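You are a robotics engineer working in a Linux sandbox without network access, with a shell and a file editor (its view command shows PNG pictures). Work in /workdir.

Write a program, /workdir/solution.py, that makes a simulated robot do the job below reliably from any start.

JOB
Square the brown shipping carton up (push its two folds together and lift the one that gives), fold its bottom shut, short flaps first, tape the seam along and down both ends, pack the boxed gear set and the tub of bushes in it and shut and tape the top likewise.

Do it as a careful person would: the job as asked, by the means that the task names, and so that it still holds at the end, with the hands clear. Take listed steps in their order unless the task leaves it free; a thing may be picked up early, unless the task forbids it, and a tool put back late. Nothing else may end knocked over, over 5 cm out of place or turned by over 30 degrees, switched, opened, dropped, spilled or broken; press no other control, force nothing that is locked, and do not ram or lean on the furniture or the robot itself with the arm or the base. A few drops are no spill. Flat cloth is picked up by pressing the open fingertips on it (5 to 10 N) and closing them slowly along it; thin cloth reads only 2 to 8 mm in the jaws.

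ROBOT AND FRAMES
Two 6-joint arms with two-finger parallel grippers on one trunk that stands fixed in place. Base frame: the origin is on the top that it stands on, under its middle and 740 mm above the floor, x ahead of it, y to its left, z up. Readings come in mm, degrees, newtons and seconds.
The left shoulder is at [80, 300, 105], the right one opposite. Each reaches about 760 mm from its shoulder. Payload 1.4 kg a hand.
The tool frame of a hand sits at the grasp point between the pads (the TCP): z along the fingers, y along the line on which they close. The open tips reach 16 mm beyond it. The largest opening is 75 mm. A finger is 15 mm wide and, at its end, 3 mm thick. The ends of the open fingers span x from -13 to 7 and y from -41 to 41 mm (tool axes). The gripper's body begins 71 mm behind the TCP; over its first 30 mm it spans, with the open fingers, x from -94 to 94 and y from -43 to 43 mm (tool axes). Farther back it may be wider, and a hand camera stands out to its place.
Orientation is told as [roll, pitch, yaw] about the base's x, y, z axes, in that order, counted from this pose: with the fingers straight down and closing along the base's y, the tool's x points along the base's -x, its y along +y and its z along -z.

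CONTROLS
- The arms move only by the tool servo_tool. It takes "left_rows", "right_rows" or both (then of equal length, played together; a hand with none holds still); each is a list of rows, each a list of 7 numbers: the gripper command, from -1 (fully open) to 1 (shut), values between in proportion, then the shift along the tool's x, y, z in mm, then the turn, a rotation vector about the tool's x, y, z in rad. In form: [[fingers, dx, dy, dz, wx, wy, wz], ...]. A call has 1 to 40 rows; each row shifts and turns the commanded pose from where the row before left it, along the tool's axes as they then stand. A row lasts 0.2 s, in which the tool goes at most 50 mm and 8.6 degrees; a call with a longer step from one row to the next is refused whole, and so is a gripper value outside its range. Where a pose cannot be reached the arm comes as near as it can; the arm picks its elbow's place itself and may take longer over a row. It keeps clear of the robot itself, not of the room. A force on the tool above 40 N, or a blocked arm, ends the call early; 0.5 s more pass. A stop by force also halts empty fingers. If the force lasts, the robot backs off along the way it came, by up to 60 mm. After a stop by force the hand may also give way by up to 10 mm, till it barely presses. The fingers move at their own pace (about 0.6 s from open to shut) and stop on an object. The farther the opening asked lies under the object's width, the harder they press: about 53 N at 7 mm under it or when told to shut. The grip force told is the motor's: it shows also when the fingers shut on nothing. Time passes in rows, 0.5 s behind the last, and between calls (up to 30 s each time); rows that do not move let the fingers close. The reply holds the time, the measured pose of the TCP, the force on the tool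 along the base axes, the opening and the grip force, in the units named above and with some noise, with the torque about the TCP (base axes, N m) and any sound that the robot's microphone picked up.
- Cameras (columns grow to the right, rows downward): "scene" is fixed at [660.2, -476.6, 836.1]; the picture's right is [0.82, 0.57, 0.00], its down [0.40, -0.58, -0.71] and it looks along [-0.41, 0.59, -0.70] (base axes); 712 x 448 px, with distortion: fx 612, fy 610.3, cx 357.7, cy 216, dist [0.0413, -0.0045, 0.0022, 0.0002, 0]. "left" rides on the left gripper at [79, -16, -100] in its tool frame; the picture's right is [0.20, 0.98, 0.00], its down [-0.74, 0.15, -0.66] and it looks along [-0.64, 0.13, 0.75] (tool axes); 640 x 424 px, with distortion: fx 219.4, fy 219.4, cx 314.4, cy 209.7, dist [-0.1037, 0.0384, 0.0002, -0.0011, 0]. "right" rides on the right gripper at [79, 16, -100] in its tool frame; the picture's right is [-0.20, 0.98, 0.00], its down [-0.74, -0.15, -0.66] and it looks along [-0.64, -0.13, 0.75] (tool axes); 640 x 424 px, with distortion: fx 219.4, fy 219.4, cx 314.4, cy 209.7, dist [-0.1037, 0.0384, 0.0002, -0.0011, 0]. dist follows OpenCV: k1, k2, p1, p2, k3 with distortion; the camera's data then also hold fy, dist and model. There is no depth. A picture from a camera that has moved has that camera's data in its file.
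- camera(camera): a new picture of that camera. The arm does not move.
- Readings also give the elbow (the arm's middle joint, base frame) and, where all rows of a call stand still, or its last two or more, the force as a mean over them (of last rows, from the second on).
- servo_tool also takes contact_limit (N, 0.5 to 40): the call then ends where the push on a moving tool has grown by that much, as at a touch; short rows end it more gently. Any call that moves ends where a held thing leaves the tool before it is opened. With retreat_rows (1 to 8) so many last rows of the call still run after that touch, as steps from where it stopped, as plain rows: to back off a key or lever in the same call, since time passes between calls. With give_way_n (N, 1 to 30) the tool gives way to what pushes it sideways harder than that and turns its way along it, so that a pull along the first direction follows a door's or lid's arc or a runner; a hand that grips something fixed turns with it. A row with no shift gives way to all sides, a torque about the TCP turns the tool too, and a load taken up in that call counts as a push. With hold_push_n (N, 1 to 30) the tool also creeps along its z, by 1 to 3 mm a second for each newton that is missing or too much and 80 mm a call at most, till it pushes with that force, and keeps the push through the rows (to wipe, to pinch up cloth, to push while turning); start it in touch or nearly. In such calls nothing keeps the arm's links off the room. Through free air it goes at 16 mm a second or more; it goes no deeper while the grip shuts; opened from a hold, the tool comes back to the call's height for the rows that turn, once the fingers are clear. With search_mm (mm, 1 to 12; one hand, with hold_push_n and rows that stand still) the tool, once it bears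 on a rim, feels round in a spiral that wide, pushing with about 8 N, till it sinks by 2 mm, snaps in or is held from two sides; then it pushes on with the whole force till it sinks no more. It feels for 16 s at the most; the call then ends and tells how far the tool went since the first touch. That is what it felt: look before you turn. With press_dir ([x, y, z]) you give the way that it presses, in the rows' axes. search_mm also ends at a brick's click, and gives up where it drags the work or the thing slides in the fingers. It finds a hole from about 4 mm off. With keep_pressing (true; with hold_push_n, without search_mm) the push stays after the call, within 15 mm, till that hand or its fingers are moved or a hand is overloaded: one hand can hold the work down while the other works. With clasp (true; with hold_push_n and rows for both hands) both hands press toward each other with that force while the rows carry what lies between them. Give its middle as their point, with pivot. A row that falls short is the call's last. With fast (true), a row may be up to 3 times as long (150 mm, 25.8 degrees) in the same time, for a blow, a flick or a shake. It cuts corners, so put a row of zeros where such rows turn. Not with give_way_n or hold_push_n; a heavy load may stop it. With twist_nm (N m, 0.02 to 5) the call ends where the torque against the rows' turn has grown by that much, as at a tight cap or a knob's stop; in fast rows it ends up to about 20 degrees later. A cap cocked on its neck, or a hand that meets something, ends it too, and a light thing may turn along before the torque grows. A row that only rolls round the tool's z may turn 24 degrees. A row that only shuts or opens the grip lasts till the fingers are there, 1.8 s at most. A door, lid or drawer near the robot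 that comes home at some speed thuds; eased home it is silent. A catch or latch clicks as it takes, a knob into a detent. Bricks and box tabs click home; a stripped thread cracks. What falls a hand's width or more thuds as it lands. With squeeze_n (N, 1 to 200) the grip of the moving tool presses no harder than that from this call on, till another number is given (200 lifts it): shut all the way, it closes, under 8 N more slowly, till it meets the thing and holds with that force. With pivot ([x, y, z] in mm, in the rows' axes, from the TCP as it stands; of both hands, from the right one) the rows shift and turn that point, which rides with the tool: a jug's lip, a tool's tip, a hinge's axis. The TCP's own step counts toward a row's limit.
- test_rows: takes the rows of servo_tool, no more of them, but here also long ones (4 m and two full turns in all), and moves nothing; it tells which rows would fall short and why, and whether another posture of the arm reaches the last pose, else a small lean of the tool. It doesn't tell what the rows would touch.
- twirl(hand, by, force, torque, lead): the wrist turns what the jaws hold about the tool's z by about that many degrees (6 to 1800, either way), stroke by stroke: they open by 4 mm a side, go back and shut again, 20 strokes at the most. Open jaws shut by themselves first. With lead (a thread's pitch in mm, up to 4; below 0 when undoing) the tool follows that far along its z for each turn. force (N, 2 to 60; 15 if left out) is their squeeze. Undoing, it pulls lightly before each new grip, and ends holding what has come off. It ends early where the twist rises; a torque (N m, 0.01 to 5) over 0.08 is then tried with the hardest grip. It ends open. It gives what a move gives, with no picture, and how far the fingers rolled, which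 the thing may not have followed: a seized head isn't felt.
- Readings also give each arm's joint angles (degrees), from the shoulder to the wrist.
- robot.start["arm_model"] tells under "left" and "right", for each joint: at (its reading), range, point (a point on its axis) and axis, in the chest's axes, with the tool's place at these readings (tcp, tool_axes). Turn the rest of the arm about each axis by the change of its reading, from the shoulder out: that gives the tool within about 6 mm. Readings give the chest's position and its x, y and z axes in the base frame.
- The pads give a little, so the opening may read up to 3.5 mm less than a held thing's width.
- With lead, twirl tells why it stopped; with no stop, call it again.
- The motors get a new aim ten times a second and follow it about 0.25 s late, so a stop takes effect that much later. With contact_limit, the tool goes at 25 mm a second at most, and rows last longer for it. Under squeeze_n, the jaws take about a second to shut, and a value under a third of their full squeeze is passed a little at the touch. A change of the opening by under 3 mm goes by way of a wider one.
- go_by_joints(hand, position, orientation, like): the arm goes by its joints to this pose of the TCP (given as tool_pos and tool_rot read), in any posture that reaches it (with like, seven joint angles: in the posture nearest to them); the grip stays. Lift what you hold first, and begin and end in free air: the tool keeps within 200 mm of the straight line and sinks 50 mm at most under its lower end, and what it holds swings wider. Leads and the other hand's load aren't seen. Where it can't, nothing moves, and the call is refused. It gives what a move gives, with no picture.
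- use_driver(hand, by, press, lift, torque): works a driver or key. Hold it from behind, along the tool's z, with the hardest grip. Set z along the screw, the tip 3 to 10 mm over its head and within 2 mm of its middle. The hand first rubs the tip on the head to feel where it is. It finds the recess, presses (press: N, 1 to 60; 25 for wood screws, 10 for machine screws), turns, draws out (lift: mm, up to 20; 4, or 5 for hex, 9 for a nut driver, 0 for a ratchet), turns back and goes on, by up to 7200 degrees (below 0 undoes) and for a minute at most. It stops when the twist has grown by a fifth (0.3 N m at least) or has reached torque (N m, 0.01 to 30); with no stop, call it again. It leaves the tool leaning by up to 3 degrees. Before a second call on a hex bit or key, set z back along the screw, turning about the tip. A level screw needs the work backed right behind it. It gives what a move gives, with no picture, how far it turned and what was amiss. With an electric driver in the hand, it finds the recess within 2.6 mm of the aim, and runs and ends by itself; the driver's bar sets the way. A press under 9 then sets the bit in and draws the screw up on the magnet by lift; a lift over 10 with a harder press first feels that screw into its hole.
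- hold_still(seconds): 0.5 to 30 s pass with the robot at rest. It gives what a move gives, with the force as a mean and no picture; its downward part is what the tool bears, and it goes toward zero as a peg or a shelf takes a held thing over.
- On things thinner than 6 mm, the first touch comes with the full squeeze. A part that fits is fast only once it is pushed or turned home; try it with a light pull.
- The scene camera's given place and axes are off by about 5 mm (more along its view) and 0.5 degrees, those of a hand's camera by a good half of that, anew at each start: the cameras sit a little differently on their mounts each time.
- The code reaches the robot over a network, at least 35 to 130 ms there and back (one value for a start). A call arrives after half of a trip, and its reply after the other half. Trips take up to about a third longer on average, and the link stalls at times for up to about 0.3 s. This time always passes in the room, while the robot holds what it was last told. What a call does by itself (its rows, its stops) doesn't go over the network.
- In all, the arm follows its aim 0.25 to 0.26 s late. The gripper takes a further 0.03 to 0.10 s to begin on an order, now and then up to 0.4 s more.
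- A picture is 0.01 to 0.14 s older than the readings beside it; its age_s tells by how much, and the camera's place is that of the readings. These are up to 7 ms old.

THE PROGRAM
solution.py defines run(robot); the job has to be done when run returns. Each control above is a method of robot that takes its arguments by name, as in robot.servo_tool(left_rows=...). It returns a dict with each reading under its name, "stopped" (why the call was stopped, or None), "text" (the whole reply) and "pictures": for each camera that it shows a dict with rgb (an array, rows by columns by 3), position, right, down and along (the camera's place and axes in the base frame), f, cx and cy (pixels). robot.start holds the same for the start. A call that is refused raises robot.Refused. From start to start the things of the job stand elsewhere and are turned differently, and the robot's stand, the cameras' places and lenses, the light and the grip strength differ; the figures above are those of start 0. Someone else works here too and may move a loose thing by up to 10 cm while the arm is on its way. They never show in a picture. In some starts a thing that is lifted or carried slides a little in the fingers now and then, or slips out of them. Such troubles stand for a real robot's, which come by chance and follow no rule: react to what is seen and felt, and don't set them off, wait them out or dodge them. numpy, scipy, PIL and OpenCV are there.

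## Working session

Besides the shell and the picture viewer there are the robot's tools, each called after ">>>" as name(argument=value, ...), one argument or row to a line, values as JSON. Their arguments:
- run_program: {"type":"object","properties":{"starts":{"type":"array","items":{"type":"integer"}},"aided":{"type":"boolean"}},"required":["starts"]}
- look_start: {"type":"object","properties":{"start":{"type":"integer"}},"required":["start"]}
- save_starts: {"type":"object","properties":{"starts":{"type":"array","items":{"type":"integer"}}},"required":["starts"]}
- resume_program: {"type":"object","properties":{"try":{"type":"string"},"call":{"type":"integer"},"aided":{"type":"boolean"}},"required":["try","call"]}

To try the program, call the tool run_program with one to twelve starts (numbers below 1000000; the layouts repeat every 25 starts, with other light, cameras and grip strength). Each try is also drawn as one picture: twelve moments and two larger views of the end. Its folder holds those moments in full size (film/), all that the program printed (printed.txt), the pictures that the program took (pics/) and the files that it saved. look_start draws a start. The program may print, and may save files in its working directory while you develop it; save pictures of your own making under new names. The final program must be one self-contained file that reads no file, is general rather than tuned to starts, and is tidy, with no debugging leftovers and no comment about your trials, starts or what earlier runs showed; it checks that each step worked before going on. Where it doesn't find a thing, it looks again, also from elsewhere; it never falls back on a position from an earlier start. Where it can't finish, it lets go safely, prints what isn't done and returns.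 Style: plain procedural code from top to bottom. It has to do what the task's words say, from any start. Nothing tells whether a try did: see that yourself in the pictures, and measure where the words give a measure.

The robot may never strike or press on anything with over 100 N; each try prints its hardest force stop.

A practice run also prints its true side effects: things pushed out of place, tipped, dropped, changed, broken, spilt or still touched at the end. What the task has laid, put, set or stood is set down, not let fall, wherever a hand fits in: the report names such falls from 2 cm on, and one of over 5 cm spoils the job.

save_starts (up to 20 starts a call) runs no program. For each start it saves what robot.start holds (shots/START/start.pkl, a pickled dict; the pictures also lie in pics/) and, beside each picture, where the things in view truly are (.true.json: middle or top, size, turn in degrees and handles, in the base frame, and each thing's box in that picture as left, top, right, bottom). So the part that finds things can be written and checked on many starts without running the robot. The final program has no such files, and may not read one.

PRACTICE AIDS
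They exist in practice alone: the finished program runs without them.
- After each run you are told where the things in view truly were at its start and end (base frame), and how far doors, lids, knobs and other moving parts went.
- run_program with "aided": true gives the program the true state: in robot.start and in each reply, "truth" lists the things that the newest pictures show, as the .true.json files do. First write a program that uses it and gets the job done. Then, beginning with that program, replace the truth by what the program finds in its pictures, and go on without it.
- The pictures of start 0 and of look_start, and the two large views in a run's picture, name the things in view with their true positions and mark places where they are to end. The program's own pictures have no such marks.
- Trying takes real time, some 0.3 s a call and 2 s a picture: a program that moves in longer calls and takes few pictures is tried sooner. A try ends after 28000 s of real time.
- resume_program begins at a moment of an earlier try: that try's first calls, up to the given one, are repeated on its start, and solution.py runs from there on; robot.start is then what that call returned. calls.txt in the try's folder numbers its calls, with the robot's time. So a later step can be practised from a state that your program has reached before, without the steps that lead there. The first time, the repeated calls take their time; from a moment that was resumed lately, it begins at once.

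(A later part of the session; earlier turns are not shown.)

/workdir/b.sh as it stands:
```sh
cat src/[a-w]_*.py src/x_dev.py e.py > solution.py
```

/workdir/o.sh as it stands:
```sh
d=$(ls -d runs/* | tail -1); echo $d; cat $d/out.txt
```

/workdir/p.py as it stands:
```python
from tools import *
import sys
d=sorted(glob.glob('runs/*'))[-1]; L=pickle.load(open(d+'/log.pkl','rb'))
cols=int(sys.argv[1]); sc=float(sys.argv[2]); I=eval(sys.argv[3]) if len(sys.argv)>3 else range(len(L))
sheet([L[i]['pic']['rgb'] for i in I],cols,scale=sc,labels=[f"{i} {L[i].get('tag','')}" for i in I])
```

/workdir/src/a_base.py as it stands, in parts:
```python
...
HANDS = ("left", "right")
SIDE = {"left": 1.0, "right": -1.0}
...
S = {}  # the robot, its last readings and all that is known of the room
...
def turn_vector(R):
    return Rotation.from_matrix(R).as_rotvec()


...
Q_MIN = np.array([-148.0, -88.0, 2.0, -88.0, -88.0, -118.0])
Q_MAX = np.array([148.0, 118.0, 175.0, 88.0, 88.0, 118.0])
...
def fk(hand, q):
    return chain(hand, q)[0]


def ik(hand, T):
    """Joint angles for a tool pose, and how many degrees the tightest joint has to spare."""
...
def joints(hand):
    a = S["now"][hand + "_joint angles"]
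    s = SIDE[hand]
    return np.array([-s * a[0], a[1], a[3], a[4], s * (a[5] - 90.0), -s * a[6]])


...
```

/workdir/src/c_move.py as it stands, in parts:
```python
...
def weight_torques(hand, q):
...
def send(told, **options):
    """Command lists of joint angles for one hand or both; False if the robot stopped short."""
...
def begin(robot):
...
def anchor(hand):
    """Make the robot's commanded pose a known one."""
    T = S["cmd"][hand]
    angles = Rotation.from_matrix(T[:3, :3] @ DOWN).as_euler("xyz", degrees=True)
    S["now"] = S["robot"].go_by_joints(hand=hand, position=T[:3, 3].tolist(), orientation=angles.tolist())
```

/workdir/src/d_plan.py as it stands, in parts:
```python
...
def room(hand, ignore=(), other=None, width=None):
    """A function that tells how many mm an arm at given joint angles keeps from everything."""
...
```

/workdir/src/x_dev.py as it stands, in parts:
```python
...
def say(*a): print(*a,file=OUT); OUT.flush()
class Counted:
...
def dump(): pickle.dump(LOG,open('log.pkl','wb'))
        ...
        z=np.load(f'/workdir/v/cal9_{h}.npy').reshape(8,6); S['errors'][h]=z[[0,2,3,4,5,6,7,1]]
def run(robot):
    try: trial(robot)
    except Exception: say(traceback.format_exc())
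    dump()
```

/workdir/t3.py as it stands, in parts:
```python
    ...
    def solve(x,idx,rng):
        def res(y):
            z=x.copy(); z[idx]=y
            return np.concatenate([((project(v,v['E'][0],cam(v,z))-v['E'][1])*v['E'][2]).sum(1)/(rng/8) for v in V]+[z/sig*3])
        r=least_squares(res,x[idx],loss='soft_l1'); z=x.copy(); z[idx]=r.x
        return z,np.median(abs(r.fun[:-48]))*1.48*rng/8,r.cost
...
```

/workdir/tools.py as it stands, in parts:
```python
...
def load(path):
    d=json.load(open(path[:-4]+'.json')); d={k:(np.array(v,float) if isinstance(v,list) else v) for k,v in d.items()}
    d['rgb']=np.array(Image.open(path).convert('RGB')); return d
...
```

>>> run_program(
  starts=[9],
  aided=true,
)

```text
start 9: the program ran to its end; ended at 75 s after 59 calls; force stops 0; side effects: none; picture: runs/010_start9/film.png
truly, at the start (base frame, mm): brown shipping carton middle [215.0, 140.0, 2.0], turned 90.0 degrees; boxed gear set middle [346.0, -104.0, 18.0], turned 88.0 degrees; brown shipping carton inside top [257.0, 140.0, 79.0], turned 90.0 degrees; tub of bushes middle [132.0, -51.0, 19.0], turned 80.0 degrees; brown shipping carton back bottom flap middle [301.0, 290.0, 11.0], turned to 0.0 degrees (shut 90.0, open 0.0); blue plug middle [325.0, -444.0, 7.0], turned -90.0 degrees; brown shipping carton back wall middle [215.0, 290.0, 11.0], turned to 178.0 degrees (shut 90.0, open 0.0); brown shipping carton front bottom flap middle [301.0, 140.0, 2.0], turned to 0.0 degrees (shut 90.0, open 0.0); brown shipping carton left bottom flap middle [297.0, 110.0, 8.0], turned to 0.0 degrees (shut 90.0, open 0.0); blue plug middle [325.0, -496.0, 7.0], turned -90.0 degrees; brown shipping carton left wall middle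 [215.0, 110.0, 8.0], turned to 2.0 degrees (shut 90.0, open 0.0); brown shipping carton back top flap middle [129.0, 290.0, 11.0], turned to 0.0 degrees (shut 90.0, open 0.0); blue motor lead middle [201.0, -470.0, 3.0]; brown shipping carton front top flap middle [129.0, 140.0, 2.0], turned to 0.0 degrees (shut 90.0, open 0.0); brown shipping carton left top flap middle [133.0, 110.0, 8.0], turned to 0.0 degrees (shut 90.0, open 0.0); red tape gun middle [186.0, 541.0, 29.0], turned -170.0 degrees
truly, at the end (base frame, mm): brown shipping carton middle [200.0, 3.0, 2.0], turned 83.0 degrees; boxed gear set middle [349.0, -310.0, 18.0], turned 88.0 degrees; brown shipping carton inside top [241.0, -2.0, 79.0], turned 83.0 degrees; brown shipping carton left wall middle [196.0, -27.0, 8.0], turned to 2.0 degrees (shut 90.0, open 0.0); brown shipping carton left bottom flap middle [278.0, -36.0, 8.0], turned to 0.0 degrees (shut 90.0, open 0.0); red tape gun middle [186.0, 541.0, 29.0], turned -170.0 degrees; brown shipping carton front bottom flap middle [285.0, -7.0, 2.0], turned to 0.0 degrees (shut 90.0, open 0.0); brown shipping carton left top flap middle [114.0, -17.0, 8.0], turned to 0.0 degrees (shut 90.0, open 0.0); brown shipping carton front top flap middle [114.0, 14.0, 2.0], turned to 0.0 degrees (shut 90.0, open 0.0); brown shipping carton back wall middle [217.0, 152.0, 11.0], turned to 178.0 degrees (shut 90.0, open 0.0); brown shipping carton back top flap middle [132.0, 162.0, 11.0], turned to 0.0 degrees (shut 90.0, open 0.0); brown shipping carton back bottom flap middle [303.0, 142.0, 11.0], turned to 0.0 degrees (shut 90.0, open 0.0); carton leaflet middle [-164.0, 215.0, 133.0], turned 90.0 degrees
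truly, parts that move: brown shipping carton back bottom flap turns from 90 (shut) to 0 (open) degrees: 0 at the start, 0 to 0 on the way, 0 at the end; brown shipping carton back wall turns from 90 (shut) to 0 (open) degrees: 178 at the start, 178 to 178 on the way, 178 at the end; brown shipping carton front bottom flap turns from 90 (shut) to 0 (open) degrees: 0 at the start, 0 to 0 on the way, 0 at the end; brown shipping carton left bottom flap turns from 90 (shut) to 0 (open) degrees: 0 at the start, 0 to 0 on the way, 0 at the end; brown shipping carton left wall turns from 90 (shut) to 0 (open) degrees: 2 at the start, 2 to 2 on the way, 2 at the end; brown shipping carton back top flap turns from 90 (shut) to 0 (open) degrees: 0 at the start, 0 to 0 on the way, 0 at the end; brown shipping carton front top flap turns from 90 (shut) to 0 (open) degrees: 0 at the start, 0 to 0 on the way, 0 at the end; brown shipping carton left top flap turns from 90 (shut) to 0 (open) degrees: 0 at the start, 0 to 0 on the way, 0 at the end
The robot stopped short: ["left hand out of reach, approached as far as the arm can: row 5 (row 5: the arm would meet the robot's body; short by 5.0 mm and 0.0 degrees)"]
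The robot stopped short: ["left hand out of reach, approached as far as the arm can: row 1 (row 1: the arm would meet the robot's body; short by 21.0 mm and 2.0 degrees)"]
The robot stopped short: ["left hand out of reach, approached as far as the arm can: row 1 (row 1: the arm would meet the robot's body; short by 39.0 mm and 2.0 degrees)"]
The robot stopped short: ["left hand out of reach, approached as far as the arm can: row 1 (row 1: the arm would meet the robot's body; short by 36.0 mm and 1.0 degrees)"]
The robot stopped short: ["left hand out of reach, approached as far as the arm can: row 1 (row 1: the arm would meet the robot's body; short by 39.0 mm and 1.0 degrees)"]
The robot stopped short: ["left hand out of reach, approached as far as the arm can: row 1 (row 1: the arm would meet the robot's body; short by 32.0 mm and 2.0 degrees)"]
The robot stopped short: ["left hand out of reach, approached as far as the arm can: row 1 (row 1: the arm would meet the robot's body; short by 29.0 mm and 3.0 degrees)"]
```

```bash
cd /workdir && sh o.sh && python3 p.py 4 0.62 
```

```text
runs/010_start9
 10 11.6 r aim [132. -51.  19.] d [-0.6  0.9  1.4] q [ 76.  11. 115.  52.  -1.   1.] dq [ 0.2 -0.5  0.2 -0.3  0.2  0.1] push [ 0.4 -0.3  0.1] F [0.8, 0.9, 4.3] 52.0 
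 11 12.8 r aim [132. -51.  79.] d [ 1.6  5.9 -0.7] q [ 75.   9. 104.  65.  -1.   1.] dq [ 0.1  0.3 -0.4 -1.   0.2 -0.1] push [ 0.1 -0.5  2.3] F [-0.5, -0.6, -3.2] 52.0 
[-114.2 -795.9  -30.5  190.9  -38.4    9.9]
 13 17.8 r aim [ 250. -330.   18.] d [-3.6 -1.1 -0.6] q [  4. -11. 138.  53.  -3. -70.] dq [-0.2  0.   0.3  0.6 -0.2 -0.4] push [0.3 0.8 1.1] F [0.4, 1.4, 1.4] 52.0 
 22 28.4 r aim [ 346. -104.   18.] d [-0.6 -0.9 -0.3] q [ 41.  25.  97.  56.  -2. -51.] dq [ 0.1 -0.4  0.7 -0.5  0.1 -0.1] push [-0.  -0.5 -1.1] F [-1.1, -1.5, 3.9] 53.9 
 23 29.6 r aim [ 346. -104.   78.] d [ 3.5  2.3 -7.4] q [ 41.  24.  87.  68.  -2. -51.] dq [-0.   1.1  0.1 -1.2  0.4 -0.3] push [-0.6 -0.2  3. ] F [0.6, 1.3, -3.0] 53.9 
[  -23.8 -1326.8   -55.8   197.4   -62.1    41.2]
 25 33.7 r aim [ 350. -310.   18.] d [-4.7  2.1 -1.7] q [  8.   9. 119.  52.  -2. -85.] dq [ 0.1  0.2  0.2  0.7  0.3 -0.1] push [ 0.5 -0.2  0.4] F [0.8, 1.1, 1.5] 53.9 
 34 48.6 l aim [215. 415.   3.] d [-1.2 -2.1  0.1] q [ 39.   8. 124.  60. -11.  34.] dq [-0.   0.2 -0.1  0.4  0.1 -0.1] push [ 1.1  0.9 -0.1] F [0.0, -1.2, -0.9] 0.0 
 34 48.6 r aim [215.  15.   3.] d [2.1 1.5 2. ] q [ 55.  15. 113.  38.   7.  51.] dq [-0.   0.  -0.5  0.1  0.2 -0.2] push [ 0.1 -0.   0.1] F [-2.4, -4.7, -0.5] 0.0 
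 35 50.0 l aim [215. 398.   3.] d [2.8 6.6 0.4] q [ 36.   5. 126.  58. -11.  31.] dq [ 0.2 -0.5 -0.1 -1.   0.5  0.3] push [ 0.3 -2.7 -1.8] F [1.8, 6.5, 3.5] 0.0 
 35 50.0 r aim [215.  32.   3.] d [2.2 6.4 7. ] q [ 57.  17. 109.  38.   7.  53.] dq [ 0.3 -0.6 -0.5 -0.6  0.4  0.3] push [ 0.2  1.4 -0.9] F [-3.3, -5.5, 0.2] 0.0 
   T   c[215, 140, 2] y90.0 t0 bbf=0 btf=0 bw=178 fbf=0 ftf=0 lbf=0 ltf=0 lw=2 red[186, 541, 29] y-170.0 t0
 36 53.5 l aim [230. 258.   3.] d [6.4 0.6 0.1] q [  3.  -4. 136.  49. -16.  -2.] dq [ 0.3 -0.7  0.3 -1.6 -0.6  0.4] push [-0.3 -2.2 -1.7] F [3.0, 1.7, 0.5] 0.0 
 36 53.5 r aim [ 230. -108.    3.] d [2.1 9.  2.3] q [ 36.   0. 130.  38.  12.  33.] dq [ 0.2  0.1 -0.2 -1.4  1.5  0.8] push [ 0.2 -0.2  1.1] F [3.0, 3.2, 0.1] 0.0 
   T   c[200, 5, 2] y83.0 t0 bbf=0 btf=0 bw=178 fbf=0 ftf=0 lbf=0 ltf=0 lw=2 red[186, 541, 29] y-170.0 t0
   T   c[200, 3, 2] y83.0 t0 bbf=0 btf=0 bw=178 fbf=0 ftf=0 lbf=0 ltf=0 lw=2 red[186, 541, 29] y-170.0 t0
 42 59.1 l aim [230. 275.   6.] d [1.9 0.6 0. ] q [ 28.  19. 128.  65. -43.  35.] dq [-0.1  0.2 -0.3  0.1 -0.3  1. ] push [ 0.2 -0.2  0.1] F [-4.0, -1.6, 0.1] 0.0 
 42 59.1 r aim [ 230. -125.    6.] d [-3.4  0.8  1. ] q [  8.   0. 150.  19.  53.   8.] dq [ 0.1 -0.   0.4  0.2  0.7 -0.1] push [ 0.7 -0.9  0.6] F [3.8, -0.5, -2.1] 0.0 
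MARK flat call 43 t 59.1
 44 61.1 l aim [210. 262.   4.] d [0. 0. 0.] q [ 28.  16. 133.  64. -43.  35.] dq [0. 0. 0. 0. 0. 0.] push [ 0. -0.  0.] F [2.3, 3.9, -0.7] 0.0 ["left hand out of reach, approached as far as the arm can: row 5 (row 5: the arm would meet the robot's body; short by 5.0 mm and 0.0 degrees)"]
 44 61.1 r aim [ 211. -110.    6.] d [0. 0. 0.] q [ 13.  -4. 155.  12.  52.  16.] dq [0. 0. 0. 0. 0. 0.] push [ 0.  0. -0.] F [4.0, -1.4, -1.8] 0.0 ["left hand out of reach, approached as far as the arm can: row 5 (row 5: the arm would meet the robot's body; short by 5.0 mm and 0.0 degrees)"]
   T   c[200, 3, 2] y83.0 t0 bbf=0 btf=0 bw=178 fbf=0 ftf=0 lbf=0 ltf=0 lw=2 red[186, 541, 29] y-170.0 t0
10 45 61.9 l aim [210. 262.   4.] d [0. 0. 0.] q [ 28.  16. 133.  64. -43.  35.] dq [0. 0. 0. 0. 0. 0.] push [ 0. -0.  0.] F [2.7, 3.0, -0.8] 0.0 ["left hand out of reach, approached as far as the arm can: row 1 (row 1: the arm would meet the robot's body; short by 21.0 mm and 2.0 degrees)"]
 45 61.9 r aim [ 211. -110.    6.] d [0.2 0.6 1. ] q [ 13.  -4. 155.  12.  52.  16.] dq [ 0.1 -0.3  0.  -0.1  0.   0.1] push [-0.  -0.5  0.2] F [4.5, -2.9, -1.1] 0.0 ["left hand out of reach, approached as far as the arm can: row 1 (row 1: the arm would meet the robot's body; short by 21.0 mm and 2.0 degrees)"]
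   T   c[200, 3, 2] y83.0 t0 bbf=0 btf=0 bw=178 fbf=0 ftf=0 lbf=0 ltf=0 lw=2 red[186, 541, 29] y-170.0 t0
25 47 62.7 l aim [209. 262.   4.] d [0. 0. 0.] q [ 28.  16. 133.  64. -43.  35.] dq [0. 0. 0. 0. 0. 0.] push [ 0. -0.  0.] F [2.0, 3.3, -1.0] 0.0 ["left hand out of reach, approached as far as the arm can: row 1 (row 1: the arm would meet the robot's body; short by 39.0 mm and 2.0 degrees)"]
 47 62.7 r aim [ 211. -110.    6.] d [0.2 0.6 1. ] q [ 13.  -4. 155.  12.  52.  16.] dq [ 0.1 -0.3  0.  -0.1  0.   0.1] push [-0.  -0.5  0.2] F [4.1, -2.6, -0.9] 0.0 ["left hand out of reach, approached as far as the arm can: row 1 (row 1: the arm would meet the robot's body; short by 39.0 mm and 2.0 degrees)"]
   T   c[200, 3, 2] y83.0 t0 bbf=0 btf=0 bw=178 fbf=0 ftf=0 lbf=0 ltf=0 lw=2 red[186, 541, 29] y-170.0 t0
45 49 63.6 l aim [209. 262.   4.] d [0. 0. 0.] q [ 28.  16. 133.  64. -43.  35.] dq [0. 0. 0. 0. 0. 0.] push [ 0. -0.  0.] F [1.8, 3.2, -1.9] 0.0 ["left hand out of reach, approached as far as the arm can: row 1 (row 1: the arm would meet the robot's body; short by 36.0 mm and 1.0 degrees)"]
 49 63.6 r aim [ 211. -110.    6.] d [-0.4  0.5  0.6] q [ 13.  -4. 155.  12.  52.  16.] dq [ 0.1 -0.3  0.1 -0.1  0.   0.1] push [-0.  -0.5  0.2] F [4.1, -2.4, 0.0] 0.0 ["left hand out of reach, approached as far as the arm can: row 1 (row 1: the arm would meet the robot's body; short by 36.0 mm and 1.0 degrees)"]
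   T   c[200, 3, 2] y83.0 t0 bbf=0 btf=0 bw=178 fbf=0 ftf=0 lbf=0 ltf=0 lw=2 red[186, 541, 29] y-170.0 t0
70 51 64.5 l aim [209. 262.   4.] d [0. 0. 0.] q [ 28.  16. 133.  64. -43.  35.] dq [0. 0. 0. 0. 0. 0.] push [ 0. -0.  0.] F [1.0, 2.9, -1.2] 0.0 ["left hand out of reach, approached as far as the arm can: row 1 (row 1: the arm would meet the robot's body; short by 39.0 mm and 1.0 degrees)"]
 51 64.5 r aim [ 211. -110.    6.] d [-0.4  0.5  0.6] q [ 13.  -4. 155.  12.  52.  16.] dq [ 0.1 -0.3  0.1 -0.1  0.   0.1] push [-0.  -0.5  0.2] F [4.2, -2.2, -1.8] 0.0 ["left hand out of reach, approached as far as the arm can: row 1 (row 1: the arm would meet the robot's body; short by 39.0 mm and 1.0 degrees)"]
   T   c[200, 3, 2] y83.0 t0 bbf=0 btf=0 bw=178 fbf=0 ftf=0 lbf=0 ltf=0 lw=2 red[186, 541, 29] y-170.0 t0
90 53 65.3 l aim [210. 262.   5.] d [0. 0. 0.] q [ 28.  16. 133.  64. -43.  34.] dq [0. 0. 0. 0. 0. 0.] push [ 0. -0.  0.] F [1.1, 3.5, -2.0] 0.0 ["left hand out of reach, approached as far as the arm can: row 1 (row 1: the arm would meet the robot's body; short by 32.0 mm and 2.0 degrees)"]
 53 65.3 r aim [ 211. -110.    6.] d [-0.4  0.5  0.6] q [ 13.  -4. 155.  12.  52.  16.] dq [ 0.1 -0.3  0.1 -0.1  0.   0.1] push [-0.  -0.5  0.2] F [4.0, -1.8, -1.4] 0.0 ["left hand out of reach, approached as far as the arm can: row 1 (row 1: the arm would meet the robot's body; short by 32.0 mm and 2.0 degrees)"]
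   T   c[200, 3, 2] y83.0 t0 bbf=0 btf=0 bw=178 fbf=0 ftf=0 lbf=0 ltf=0 lw=2 red[186, 541, 29] y-170.0 t0
105 55 66.2 l aim [210. 261.   5.] d [0. 0. 0.] q [ 28.  16. 133.  64. -43.  34.] dq [0. 0. 0. 0. 0. 0.] push [ 0. -0.  0.] F [1.2, 3.6, -2.2] 0.0 ["left hand out of reach, approached as far as the arm can: row 1 (row 1: the arm would meet the robot's body; short by 29.0 mm and 3.0 degrees)"]
 55 66.2 r aim [ 211. -110.    6.] d [-0.4  0.5  0.6] q [ 13.  -4. 155.  12.  52.  16.] dq [ 0.1 -0.3  0.1 -0.1  0.   0.1] push [-0.  -0.5  0.2] F [4.4, -2.8, -1.3] 0.0 ["left hand out of reach, approached as far as the arm can: row 1 (row 1: the arm would meet the robot's body; short by 29.0 mm and 3.0 degrees)"]
   T   c[200, 3, 2] y83.0 t0 bbf=0 btf=0 bw=178 fbf=0 ftf=0 lbf=0 ltf=0 lw=2 red[186, 541, 29] y-170.0 t0
   T   c[200, 3, 2] y83.0 t0 bbf=0 btf=0 bw=178 fbf=0 ftf=0 lbf=0 ltf=0 lw=2 red[186, 541, 29] y-170.0 t0
   T   c[200, 3, 2] y83.0 t0 bbf=0 btf=0 bw=178 fbf=0 ftf=0 lbf=0 ltf=0 lw=2 red[186, 541, 29] y-170.0 t0
```

View /workdir/v/a.png

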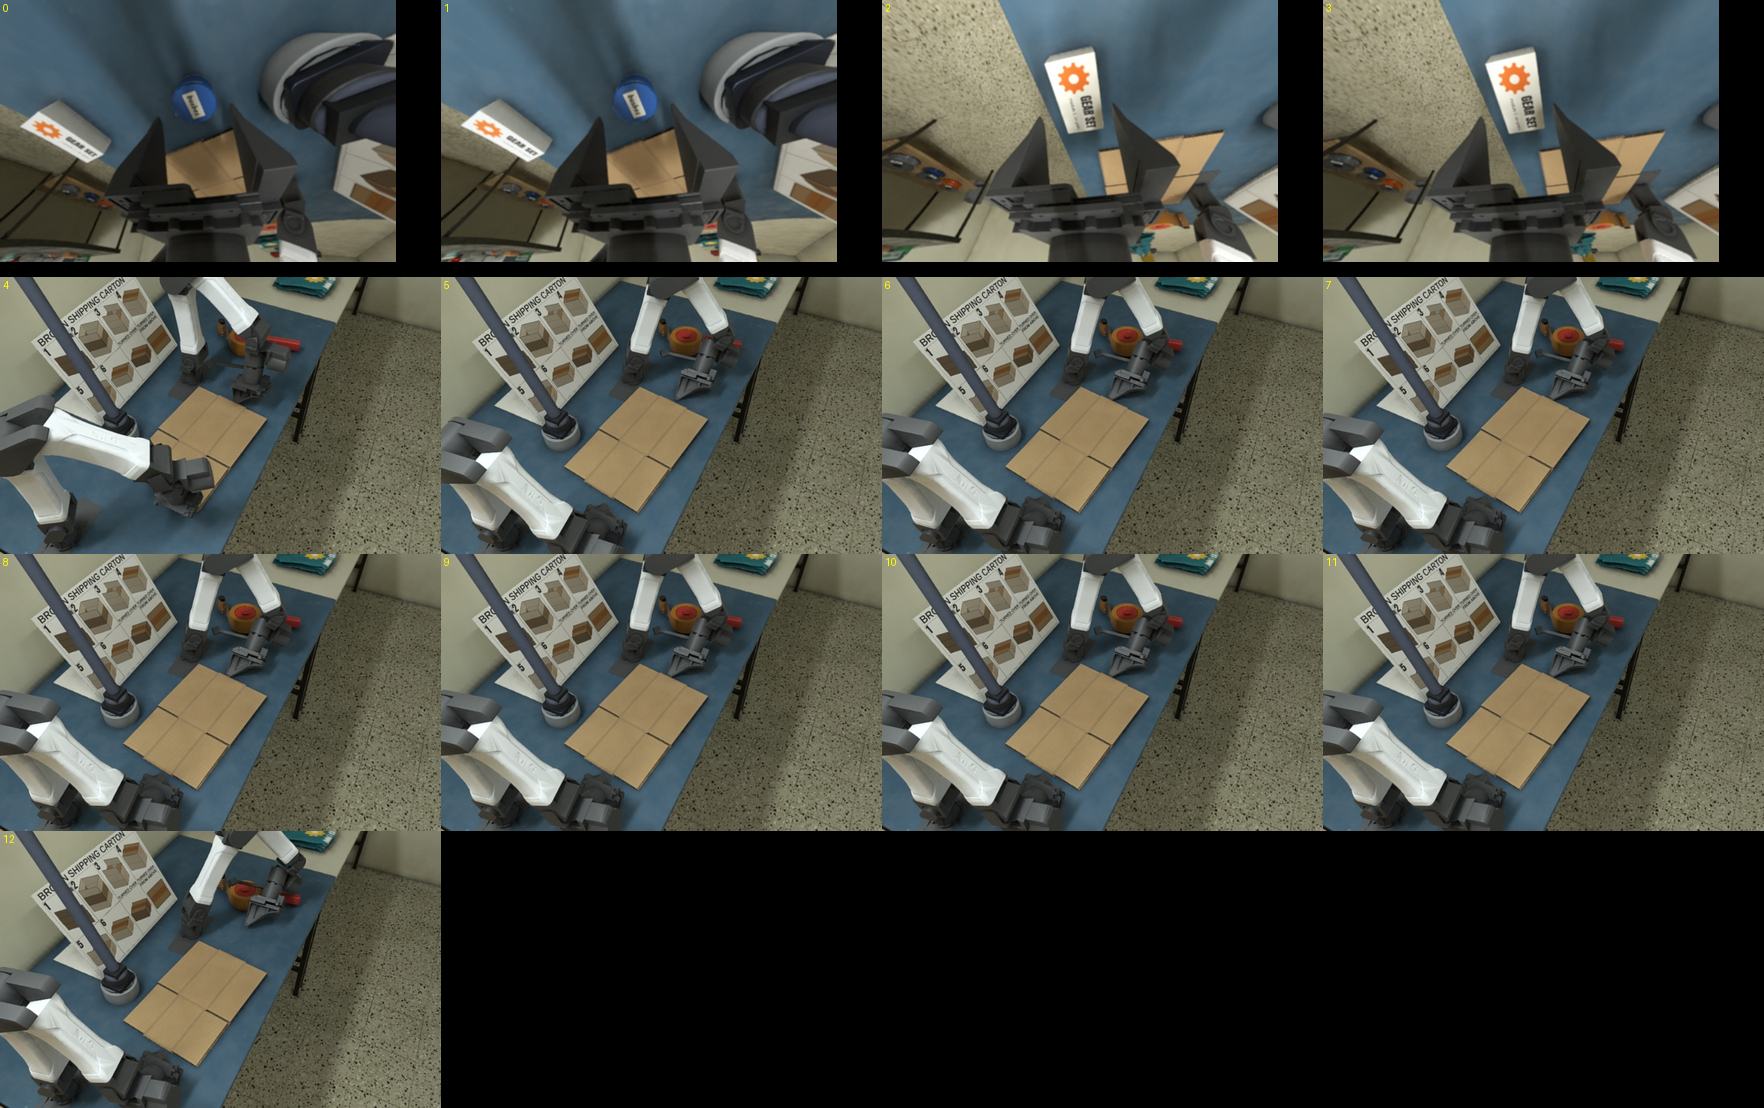

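```bash
cd /workdir && cp e.py v/e_square0.py && cat > e.py <<'E'
def trial(robot):
    begin(Counted(robot))
    for h in HANDS: anchor(h)
    rng=np.random.default_rng(1); D=[]
    for k in range(70):
        told={}
        for h in HANDS:
            while True:
                q0=S['told'][h]
                if k%2==0: q=q0+rng.uniform(-1,1,6)*[20,25,25,25,25,25]
                else: q=q0+rng.uniform(-1,1,6)*4
                T=fk(h,q); p=T[:3,3]
                if (q>Q_MIN+8).all() and (q<Q_MAX-8).all() and p[2]>110 and p[2]<330 and 170<p[1]*SIDE[h]<420 and 150<p[0]<300 and T[2,2]<-0.5 and all(room(h,('arm',))(q0+t*(q-q0))>25 for t in (.33,.66,1)) and np.abs(ik(h,T)[0]-q).max()<1 or (k==0 and p[2]>110 and p[0]<330 and np.abs(q-q0).max()<20 and (q<Q_MAX-8).all()): break
            n=4
            told[h]=[q0+(q-q0)*t for t in ((.2,.45,.7,.88,.97,1) if k%2==0 else (.5,1))]
        b={h:(joints(h),S['told'][h].copy()) for h in HANDS}
        ok=send(told)
        e={h:joints(h) for h in HANDS}
        if k%5==0: S['now']=S['robot'].hold_still(seconds=1.5)
        D.append((ok,b,e,{h:joints(h) for h in HANDS},{h:S['told'][h].copy() for h in HANDS},{h:(S['now'][h+'_ft_force'],S['now'][h+'_wrist_torque']) for h in HANDS}))
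    pickle.dump(D,open('fr.pkl','wb'))
E
sh b.sh
```

```text
(no output)
```

>>> run_program(
  starts=[9,0,1],
  aided=true,
)

```text
start 9: the program ran to its end; ended at 156 s after 86 calls; force stops 0; side effects: none; picture: runs/011_start9/film.png
truly, at the start (base frame, mm): brown shipping carton middle [215.0, 140.0, 2.0], turned 90.0 degrees; boxed gear set middle [346.0, -104.0, 18.0], turned 88.0 degrees; brown shipping carton inside top [257.0, 140.0, 79.0], turned 90.0 degrees; tub of bushes middle [132.0, -51.0, 19.0], turned 80.0 degrees; brown shipping carton back bottom flap middle [301.0, 290.0, 11.0], turned to 0.0 degrees (shut 90.0, open 0.0); blue plug middle [325.0, -444.0, 7.0], turned -90.0 degrees; brown shipping carton back wall middle [215.0, 290.0, 11.0], turned to 178.0 degrees (shut 90.0, open 0.0); brown shipping carton front bottom flap middle [301.0, 140.0, 2.0], turned to 0.0 degrees (shut 90.0, open 0.0); brown shipping carton left bottom flap middle [297.0, 110.0, 8.0], turned to 0.0 degrees (shut 90.0, open 0.0); blue plug middle [325.0, -496.0, 7.0], turned -90.0 degrees; brown shipping carton left wall middle [215.0, 110.0, 8.0], turned to 2.0 degrees (shut 90.0, open 0.0); brown shipping carton back top flap middle [129.0, 290.0, 11.0], turned to 0.0 degrees (shut 90.0, open 0.0); blue motor lead middle [201.0, -470.0, 3.0]; brown shipping carton front top flap middle [129.0, 140.0, 2.0], turned to 0.0 degrees (shut 90.0, open 0.0); brown shipping carton left top flap middle [133.0, 110.0, 8.0], turned to 0.0 degrees (shut 90.0, open 0.0); red tape gun middle [186.0, 541.0, 29.0], turned -170.0 degrees
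truly, at the end (base frame, mm): brown shipping carton middle [215.0, 140.0, 2.0], turned 90.0 degrees; boxed gear set middle [346.0, -104.0, 18.0], turned 88.0 degrees; brown shipping carton inside top [257.0, 140.0, 79.0], turned 90.0 degrees; tub of bushes middle [132.0, -51.0, 19.0], turned 80.0 degrees; brown shipping carton back wall middle [215.0, 290.0, 11.0], turned to 178.0 degrees (shut 90.0, open 0.0); brown shipping carton back bottom flap middle [301.0, 290.0, 11.0], turned to 0.0 degrees (shut 90.0, open 0.0); brown shipping carton back top flap middle [129.0, 290.0, 11.0], turned to 0.0 degrees (shut 90.0, open 0.0); blue motor lead middle [201.0, -470.0, 3.0]; brown shipping carton left wall middle [215.0, 110.0, 8.0], turned to 2.0 degrees (shut 90.0, open 0.0); brown shipping carton front bottom flap middle [301.0, 140.0, 2.0], turned to 0.0 degrees (shut 90.0, open 0.0); brown shipping carton front top flap middle [129.0, 140.0, 2.0], turned to 0.0 degrees (shut 90.0, open 0.0); blue plug middle [325.0, -444.0, 7.0], turned -90.0 degrees; brown shipping carton left bottom flap middle [297.0, 110.0, 8.0], turned to 0.0 degrees (shut 90.0, open 0.0); brown shipping carton left top flap middle [133.0, 110.0, 8.0], turned to 0.0 degrees (shut 90.0, open 0.0); blue plug middle [325.0, -496.0, 7.0], turned -90.0 degrees; red tape gun middle [186.0, 541.0, 29.0], turned -170.0 degrees
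truly, parts that move: brown shipping carton back bottom flap turns from 90 (shut) to 0 (open) degrees: 0 at the start, 0 to 0 on the way, 0 at the end; brown shipping carton back wall turns from 90 (shut) to 0 (open) degrees: 178 at the start, 178 to 178 on the way, 178 at the end; brown shipping carton front bottom flap turns from 90 (shut) to 0 (open) degrees: 0 at the start, 0 to 0 on the way, 0 at the end; brown shipping carton left bottom flap turns from 90 (shut) to 0 (open) degrees: 0 at the start, 0 to 0 on the way, 0 at the end; brown shipping carton left wall turns from 90 (shut) to 0 (open) degrees: 2 at the start, 2 to 2 on the way, 2 at the end; brown shipping carton back top flap turns from 90 (shut) to 0 (open) degrees: 0 at the start, 0 to 0 on the way, 0 at the end; brown shipping carton front top flap turns from 90 (shut) to 0 (open) degrees: 0 at the start, 0 to 0 on the way, 0 at the end; brown shipping carton left top flap turns from 90 (shut) to 0 (open) degrees: 0 at the start, 0 to 0 on the way, 0 at the end

start 0: the simulator could not run this start; take another

start 1: the program ran to its end; ended at 144 s after 86 calls; force stops 0; side effects: none; picture: runs/011_start1/film.png
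truly, at the start (base frame, mm): brown shipping carton middle [219.0, 89.0, 2.0], turned 84.0 degrees; boxed gear set middle [315.0, -166.0, 18.0], turned -68.0 degrees; brown shipping carton inside top [261.0, 84.0, 79.0], turned 84.0 degrees; tub of bushes middle [173.0, -105.0, 19.0], turned 152.0 degrees; brown shipping carton back bottom flap middle [322.0, 229.0, 11.0], turned to 0.0 degrees (shut 90.0, open 0.0); brown shipping carton back wall middle [236.0, 238.0, 11.0], turned to 178.0 degrees (shut 90.0, open 0.0); blue plug middle [325.0, -444.0, 7.0], turned -90.0 degrees; blue plug middle [325.0, -496.0, 7.0], turned -90.0 degrees; brown shipping carton front bottom flap middle [305.0, 80.0, 2.0], turned to 0.0 degrees (shut 90.0, open 0.0); brown shipping carton back top flap middle [150.0, 247.0, 11.0], turned to 0.0 degrees (shut 90.0, open 0.0); brown shipping carton left bottom flap middle [298.0, 50.0, 8.0], turned to 0.0 degrees (shut 90.0, open 0.0); blue motor lead middle [201.0, -470.0, 3.0]; brown shipping carton left wall middle [216.0, 59.0, 8.0], turned to 2.0 degrees (shut 90.0, open 0.0); brown shipping carton front top flap middle [133.0, 99.0, 2.0], turned to 0.0 degrees (shut 90.0, open 0.0); red tape gun middle [186.0, 541.0, 29.0], turned -170.0 degrees; brown shipping carton left top flap middle [134.0, 68.0, 8.0], turned to 0.0 degrees (shut 90.0, open 0.0)
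truly, at the end (base frame, mm): brown shipping carton middle [219.0, 89.0, 2.0], turned 84.0 degrees; boxed gear set middle [315.0, -166.0, 18.0], turned -68.0 degrees; brown shipping carton inside top [261.0, 84.0, 79.0], turned 84.0 degrees; tub of bushes middle [173.0, -105.0, 19.0], turned 152.0 degrees; brown shipping carton back wall middle [236.0, 238.0, 11.0], turned to 178.0 degrees (shut 90.0, open 0.0); brown shipping carton back top flap middle [150.0, 247.0, 11.0], turned to 0.0 degrees (shut 90.0, open 0.0); brown shipping carton back bottom flap middle [322.0, 229.0, 11.0], turned to 0.0 degrees (shut 90.0, open 0.0); brown shipping carton front top flap middle [133.0, 99.0, 2.0], turned to 0.0 degrees (shut 90.0, open 0.0); brown shipping carton left wall middle [216.0, 59.0, 8.0], turned to 2.0 degrees (shut 90.0, open 0.0); brown shipping carton front bottom flap middle [305.0, 80.0, 2.0], turned to 0.0 degrees (shut 90.0, open 0.0); brown shipping carton left top flap middle [134.0, 68.0, 8.0], turned to 0.0 degrees (shut 90.0, open 0.0); brown shipping carton left bottom flap middle [298.0, 50.0, 8.0], turned to 0.0 degrees (shut 90.0, open 0.0); red tape gun middle [186.0, 541.0, 29.0], turned -170.0 degrees; carton leaflet middle [-164.0, 215.0, 133.0], turned 90.0 degrees; blue plug middle [325.0, -444.0, 7.0], turned -90.0 degrees; blue motor lead middle [201.0, -470.0, 3.0]
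truly, parts that move: brown shipping carton back bottom flap turns from 90 (shut) to 0 (open) degrees: 0 at the start, 0 to 0 on the way, 0 at the end; brown shipping carton back wall turns from 90 (shut) to 0 (open) degrees: 178 at the start, 178 to 178 on the way, 178 at the end; brown shipping carton front bottom flap turns from 90 (shut) to 0 (open) degrees: 0 at the start, 0 to 0 on the way, 0 at the end; brown shipping carton back top flap turns from 90 (shut) to 0 (open) degrees: 0 at the start, 0 to 0 on the way, 0 at the end; brown shipping carton left bottom flap turns from 90 (shut) to 0 (open) degrees: 0 at the start, 0 to 0 on the way, 0 at the end; brown shipping carton left wall turns from 90 (shut) to 0 (open) degrees: 2 at the start, 2 to 2 on the way, 2 at the end; brown shipping carton front top flap turns from 90 (shut) to 0 (open) degrees: 0 at the start, 0 to 0 on the way, 0 at the end; brown shipping carton left top flap turns from 90 (shut) to 0 (open) degrees: 0 at the start, 0 to 0 on the way, 0 at the end
```

```bash
cd /workdir; ls -l --time-style=full-iso runs/01[123]*/fr.pkl; cat runs/01[123]*/out.txt
```

```text
-rw-r--r-- 1 agent agent 67062 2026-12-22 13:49:54.663833292 +0000 runs/011_start1/fr.pkl
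-rw-r--r-- 1 agent agent 67062 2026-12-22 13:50:21.056765450 +0000 runs/011_start9/fr.pkl
```

```bash
cd /workdir && ps aux --sort=-%cpu | head -4; python3 - <<'E'
s=open('src/x_dev.py').read()
s=s.replace("def run(robot):\n","""LIMIT=500
def watchdog():
    import threading, os, faulthandler
    def bark():
        say('WATCHDOG'); faulthandler.dump_traceback(file=OUT); OUT.flush()
        try: dump()
        finally: os._exit(3)
    t=threading.Timer(LIMIT,bark); t.daemon=True; t.start(); return t
def run(robot):
    dog=watchdog(); t0=time.time()
""").replace("    dump()\n","    dump(); dog.cancel(); say('real',round(time.time()-t0))\n") 
open('src/x_dev.py','w').write(s)
E
tail -16 src/x_dev.py
cat > t5.py <<'E'
import pickle,numpy as np
exec(open('src/a_base.py').read()+open('src/b_see.py').read()+open('src/c_move.py').read())
np.set_printoptions(suppress=True,precision=2,linewidth=200)
for r in ('011_start9','011_start1'):
    D=pickle.load(open(f'runs/{r}/fr.pkl','rb'))
    for h in HANDS:
        print(r,h)
        for j in range(6):
            A=[];y=[];cr=[];big=[]
            for k,(ok,b,e,e2,told,_) in enumerate(D):
                if not ok: continue
                mv=e[h][j]-b[h][0][j]
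                if abs(mv)<0.6: continue
                s=np.sign(mv); g=weight_torques(h,e[h])[j]
                A.append([s,s*abs(g),g,1,s*(k%2==0)]); y.append(told[h][j]-e[h][j])
                if k%5==0: cr.append(s*(e2[h][j]-e[h][j]))
            A=np.array(A);y=np.array(y); c=np.linalg.solve(A.T@A+1e-2*np.eye(5),A.T@y); c2=np.linalg.lstsq(A[:,[0,3]],y,rcond=None)[0]
            print(j,len(y),c,'rms',(y-A@c).std().round(2),'| simple',c2,(y-A[:,[0,3]]@c2).std().round(2),'creep',np.mean(cr).round(2),'g',A[:,2].min().round(1),A[:,2].max().round(1))
E
timeout 100 python3 t5.py
```

```text
USER       PID %CPU %MEM    VSZ   RSS TTY      STAT START   TIME COMMAND
root         1  0.1  0.3  65292 12864 ?        S<Ll 13:25   0:53 /process_api --firecracker-init --addr 0.0.0.0:2024 --max-ws-buffer-size 32768 --block-local-connections --log-vsock-port 5002 --control-vsock-port 5001 --listen-vsock-port 2024 --tcp-readiness-only --auth-required
root      1875  0.1  0.0      0     0 ?        I    21:35   0:00 [kworker/0:2-virtio_vsock]
def cal9():
    for h in HANDS:
        z=np.load(f'/workdir/v/cal9_{h}.npy').reshape(8,6); S['errors'][h]=z[[0,2,3,4,5,6,7,1]]
LIMIT=500
def watchdog():
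    import threading, os, faulthandler
    def bark():
        say('WATCHDOG'); faulthandler.dump_traceback(file=OUT); OUT.flush()
        try: dump()
        finally: os._exit(3)
    t=threading.Timer(LIMIT,bark); t.daemon=True; t.start(); return t
def run(robot):
    dog=watchdog(); t0=time.time()
    try: trial(robot)
    except Exception: say(traceback.format_exc())
    dump(); dog.cancel(); say('real',round(time.time()-t0))
011_start9 left
0 64 [ 0.5   0.    0.    0.47 -0.12] rms 0.55 | simple [0.44 0.48] 0.55 creep 0.05 g -0.0 -0.0
1 55 [ 0.12  0.13 -0.02  0.05  0.14] rms 0.18 | simple [0.42 0.03] 0.28 creep 0.04 g -2.1 6.9
2 55 [ 0.14  0.18 -0.08  0.16 -0.02] rms 0.16 | simple [ 1.03 -0.24] 0.17 creep 0.08 g 4.4 5.7
3 48 [ 0.59  0.53  0.12 -0.35 -0.19] rms 0.32 | simple [ 0.9  -0.24] 0.36 creep 0.15 g 0.2 1.2
4 52 [ 0.47  1.69 -0.17 -0.32  0.17] rms 0.64 | simple [ 0.88 -0.33] 0.68 creep 0.14 g -0.4 0.2
5 57 [ 0.84 -0.46  5.9   0.35 -0.1 ] rms 0.4 | simple [0.78 0.36] 0.42 creep 0.2 g -0.0 0.0
011_start9 right
0 59 [ 0.36  0.    0.   -0.08 -0.09] rms 0.44 | simple [ 0.31 -0.08] 0.45 creep 0.06 g 0.0 0.0
1 58 [ 0.18  0.14 -0.05  0.06  0.04] rms 0.18 | simple [0.39 0.04] 0.27 creep 0.03 g -3.0 6.4
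2 49 [ 0.84  0.04 -0.1   0.33  0.04] rms 0.18 | simple [ 1.08 -0.21] 0.18 creep 0.12 g 4.8 6.0
3 49 [ 0.85  0.44 -0.05 -0.04 -0.17] rms 0.21 | simple [ 1.06 -0.07] 0.26 creep 0.16 g 0.1 1.3
4 52 [ 0.97  1.03 -0.32  0.11 -0.08] rms 0.31 | simple [1.11 0.16] 0.34 creep 0.22 g -0.4 0.3
5 57 [ 0.78  0.07 -2.49 -0.05  0.03] rms 0.26 | simple [ 0.8  -0.03] 0.27 creep 0.26 g -0.0 0.0
011_start1 left
0 55 [ 0.47  0.    0.    0.17 -0.11] rms 0.43 | simple [0.41 0.18] 0.43 creep 0.05 g 0.0 0.0
1 61 [ 0.22  0.13 -0.01 -0.11 -0.02] rms 0.19 | simple [ 0.38 -0.13] 0.26 creep 0.02 g -2.9 6.6
2 57 [-0.78  0.35 -0.23  1.16 -0.03] rms 0.17 | simple [ 1.04 -0.04] 0.19 creep 0.03 g 4.7 5.8
3 55 [ 0.74  0.21 -0.18  0.06 -0.16] rms 0.41 | simple [ 0.79 -0.06] 0.43 creep 0.15 g -0.1 1.2
4 57 [ 0.96 -0.25 -0.46 -0.03 -0.08] rms 0.68 | simple [0.86 0.07] 0.68 creep 0.14 g -0.4 0.1
5 62 [ 0.86 -1.17  1.14  0.21 -0.02] rms 0.48 | simple [0.83 0.19] 0.49 creep 0.15 g -0.0 0.0
011_start1 right
0 60 [ 0.51  0.    0.   -0.03 -0.05] rms 0.32 | simple [ 0.49 -0.02] 0.32 creep 0.13 g 0.0 0.0
1 59 [ 0.21  0.13 -0.05  0.01 -0.04] rms 0.2 | simple [ 0.4  -0.04] 0.29 creep 0.07 g -2.3 6.4
2 51 [ 0.57  0.09  0.06 -0.41 -0.04] rms 0.2 | simple [ 1.03 -0.11] 0.2 creep 0.07 g 4.3 5.6
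3 47 [ 0.88  0.08  0.06 -0.07 -0.11] rms 0.17 | simple [ 0.85 -0.03] 0.18 creep 0.1 g 0.1 1.2
4 56 [ 0.87  1.26 -0.33 -0.02 -0.15] rms 0.43 | simple [ 0.99 -0.09] 0.46 creep -0.08 g -0.2 0.4
5 53 [ 0.99 -0.57  0.53  0.03 -0.07] rms 0.41 | simple [0.94 0.03] 0.41 creep 0.16 g -0.0 0.0
```

```bash
cd /workdir && sed -n 3,5p runs/011_start9/calls.txt | cut -c1-400; cat runs/011_start9/printed.txt | head; cat > t5.py <<'E'
import pickle,numpy as np
exec(open('src/a_base.py').read()+open('src/b_see.py').read()+open('src/c_move.py').read())
np.set_printoptions(suppress=True,precision=1,linewidth=200)
D=pickle.load(open(f'runs/011_start9/fr.pkl','rb'));h='left'
for k,(ok,b,e,e2,told,_) in enumerate(D[:44]):
    mv=e[h]-b[h][0]; g=weight_torques(h,e[h]); dr=np.array([.3,.22,.25,.85,.9,.8])+.15*abs(g)
    r=told[h]-e[h]-np.sign(mv)*dr
    A=fk(h,told[h]);B=fk(h,told[h]-r)
    print(k,ok,mv.round(0),r,(B-A)[:3,3],np.degrees(turn_vector(B[:3,:3]@A[:3,:3].T)))
E
timeout 100 python3 t5.py
```

```text
3 3.9 s servo_tool
4 6.0 s hold_still
5 26.4 s servo_tool
0 True [  3. -11.  16.   0.   0.  12.] [ 0.1  0.1 -0.3  0.5 -0.6  0.1] [ 0.6  1.1 -1.2] [ 0.6 -0.2 -0.1]
1 True [ 4. -2.  4.  0.  1.  3.] [ 0.   0.  -0.2 -0.2  0.1  0. ] [-1.6 -0.8 -0.2] [-0.2  0.3 -0. ]
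2 True [ 18. -19.  13.  -0. -22.   5.] [ 0.5  0.1 -0.2  1.4 -0.4  0.1] [ 4.3  1.5 -1.8] [ 0.9 -1.  -0.4]
3 True [ 1. -2. -2. -1. -2. -0.] [ 0.2  0.1 -0.3  0.1 -0.2  0.8] [-0.5 -0.8 -0.7] [-0.   0.4  0.6]
4 True [-11.   4.  -4.   0.  16.   2.] [ 0.  -0.3 -0.1 -0.4 -0.  -0.1] [-1.9 -0.5 -1.3] [-0.2  0.8 -0.1]
5 True [-2.  0.  1. -2. -1.  3.] [-0.   0.6 -0.2 -0.2 -0.2  0.4] [-1.8 -0.1  1.6] [ 0.2 -0.2  0.4]
6 True [ 10. -23.   3.   2.   2.   8.] [ 0.1  0.2 -0.4 -0.2 -0.2 -0. ] [-2.2 -0.6 -1.3] [ 0.1  0.4 -0.1]
7 True [ 4. -3.  4.  2.  2. -0.] [ 0.2  0.2 -0.4 -0.2 -0.  -0. ] [-1.5 -1.4 -1.2] [-0.1  0.3 -0.2]
8 True [ -7.   0. -21.   0.  -5.   8.] [-0.2  0.2 -0.5 -1.1  0.1 -0. ] [-5.  -1.3 -4.5] [-0.5  1.3  0.1]
9 True [-4.  4. -2.  0.  0.  4.] [-0.3 -0.  -0.4 -1.1  0.1 -0.1] [-4.5 -0.2 -4.9] [-0.4  1.5  0.2]
10 True [-16.  -3.   7.  -9.  -9.  -9.] [ 0.1 -0.1 -0.  -0.3 -0.3  0.2] [-0.6  0.2 -1.4] [0.1 0.5 0.2]
11 True [-2. -2.  0. -0. -0. -3.] [-0.1  0.3 -2.  -0.   0.3 -0.1] [ -2.5  -0.2 -11.2] [-0.   1.8 -0.2]
12 True [ -8. -10.  13.  -9.  10.   3.] [ 0.4 -0.  -0.  -0.2 -0.5  0.2] [-0.7 -0.2 -0.9] [0.2 0.2 0.1]
13 True [-3.  2.  3. -2.  0. -1.] [ 0.1  0.2 -0.5 -0.  -0.4 -0. ] [-0.8  0.9 -2.4] [0.3 0.2 0.1]
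14 True [ 16.  16.   1.   9. -18. -16.] [ 0.  -0.  -0.3 -0.2 -0.2 -0.1] [-1.5  0.5 -1.8] [ 0.2  0.4 -0. ]
15 True [ 2. -0.  2. -0. -4.  2.] [-0.2  0.2 -0.4 -0.  -0.5  0. ] [-1.2  1.8 -1.9] [0.4 0.3 0.3]
16 True [-19.   7. -19.   6.  -2.  17.] [-0.   0.1 -0.5  0.1 -0.1 -0. ] [-0.7  0.5 -1.8] [0.1 0.2 0. ]
17 True [0. 0. 0. 0. 0. 2.] [-0.2 -0.3 -0.3 -0.2 -0.8  0.3] [ 0.3  3.1 -3.4] [0.8 0.7 0.8]
18 True [-13. -23.  -2.   2.   6. -18.] [ 0.4  0.2 -0.2  0.1 -0.6  0.2] [-0.1  0.5 -0.9] [ 0.3 -0.1  0.2]
19 True [ 0. -2.  1. -1. -0. -1.] [ 0.5  0.2 -0.2 -0.1 -0.2  0.7] [-2.  -0.4 -0.8] [-0.2  0.4  0.1]
20 True [ 12.   9.   5. -16.   8. -18.] [ 0.1  0.1 -0.4 -0.1 -0.2 -0.1] [-0.7  0.2 -3. ] [ 0.3  0.4 -0. ]
21 True [-3. -0. -0.  2. -0.  0.] [-0.   0.6 -0.3  0.1  1.  -0.6] [-3.  -1.5  1.2] [-0.4 -0.5 -1.1]
22 True [ -6. -12.  -3.  14.   9.  21.] [-0.2  0.2 -0.2  0.   0.2 -0.3] [-0.4  0.4 -0.6] [ 0.1 -0.1 -0.1]
23 True [ 3.  1.  2. -0.  2. -3.] [ 0.5  0.2 -0.6 -0.2 -2.1  0.1] [ 0.5  4.6 -3.4] [1.4 0.1 1.2]
24 True [ 17.  -9.  12.   0.  -7. -10.] [-0.   0.   0.  -0.3  0.2 -0.2] [-1.2 -0.2 -0.7] [ 0.   0.3 -0.2]
25 True [ 2.  2.  1. -0.  1. -3.] [ 0.5  0.1 -0.2  1.1 -1.6  0. ] [3.9 3.3 1.1] [ 1.1 -1.   0.7]
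26 True [-17.  19.  -5.   6.  -3. -18.] [ 0.4  0.1 -0.3 -0.1 -0.5  0.3] [-1.4  0.3 -1.5] [0.4 0.2 0. ]
27 True [-1. -3. -1.  0.  1. -1.] [ 0.   0.5 -0.4 -0.2  0.1  0.2] [-2.4  0.3 -0.7] [-0.1  0.1  0.1]
28 True [-17.  11.   9.  -7.  23.  -6.] [ 0.1  0.  -0.4  0.  -0.   0.3] [-1.2  0.4 -1.9] [0.2 0.3 0.2]
29 True [ 0.  2.  2. -1. -0. -0.] [ 0.  -0.2 -0.3 -0.1 -0.   0.5] [-1.4  0.8 -2. ] [0.3 0.5 0.4]
30 True [ 5. 17. -8. -3.  4. -5.] [ 0.3  0.  -0.4  0.1  0.  -0. ] [-1.7 -0.3 -1.6] [ 0.1  0.2 -0.3]
31 True [-2. -0.  0. -0.  3. -3.] [-0.   1.1 -2.1  0.3  0.3 -0.1] [-7.3  4.1 -4.7] [ 0.2  0.8 -0.1]
32 True [-16. -19. -17.  10.  20.  20.] [ 0.2 -0.  -0.2 -0.3  0.2  0.3] [-1.4 -0.7 -1.9] [ 0.   0.4 -0.1]
33 True [ 3. -2. -2. -1. -0. -0.] [ 0.2  0.3 -0.3 -0.1  1.9  0.4] [-3.4 -4.6 -2.8] [-1.3  1.  -1.2]
34 True [-2. 16. 18. -4.  2. -1.] [ 0.7 -0.3 -0.3 -0.1 -1.2  0.9] [-0.3 -0.1 -0.6] [ 0.9 -0.8  0.1]
35 True [ 4.  0.  2. -2.  0. -1.] [ 0.4 -0.3  0.  -0.6 -1.9  0.5] [1.  3.  2.1] [ 1.7 -0.9  0.2]
36 True [-10. -13.  -8.  -2.  14.  23.] [0.2 0.1 0.  0.1 0.2 0.3] [-0.6 -1.1  0.1] [-0.5 -0.1 -0.1]
37 True [ 3.  0. -0.  0. -1. -0.] [ 0.6 -0.1  0.9 -1.4 -0.4  0.4] [-2.3  0.6  3.4] [ 0.4  0.  -0.1]
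38 True [  3.   8. -13.  10.  -3. -19.] [ 0.3 -0.2 -0.2 -0.3 -0.2  0.2] [-0.7 -0.8 -1.5] [ 0.5  0.3 -0.2]
39 True [-1.  0. -0.  0. -1.  0.] [ 0.2 -0.2 -0.4 -0.5 -0.2  0.5] [-1.1  0.7 -2.6] [0.6 0.4 0.2]
40 True [ 13. -17.  15. -19.  -9. -20.] [ 0.7  0.  -0.4 -0.4 -0.5  0.3] [-1.9 -0.9 -2.9] [ 0.5  0.4 -0.2]
41 True [ 0. -3.  0.  1. -3. -2.] [ 0.2  0.4 -0.   0.2 -0.5  0.1] [-0.2  0.6  2.1] [-0.2 -0.7  0.2]
42 True [-5. -0. 10.  4. -0. -7.] [ 0.4  0.1 -0.4 -0.2 -0.3  0.6] [-1.7  0.1 -2.1] [0.1 0.2 0.2]
43 True [-1.  0. -0.  2. -0.  1.] [-0.   0.1  0.2  0.2  0.3  0.1] [ 0.1 -1.3  1.3] [-0.6 -0.1 -0.1]
```

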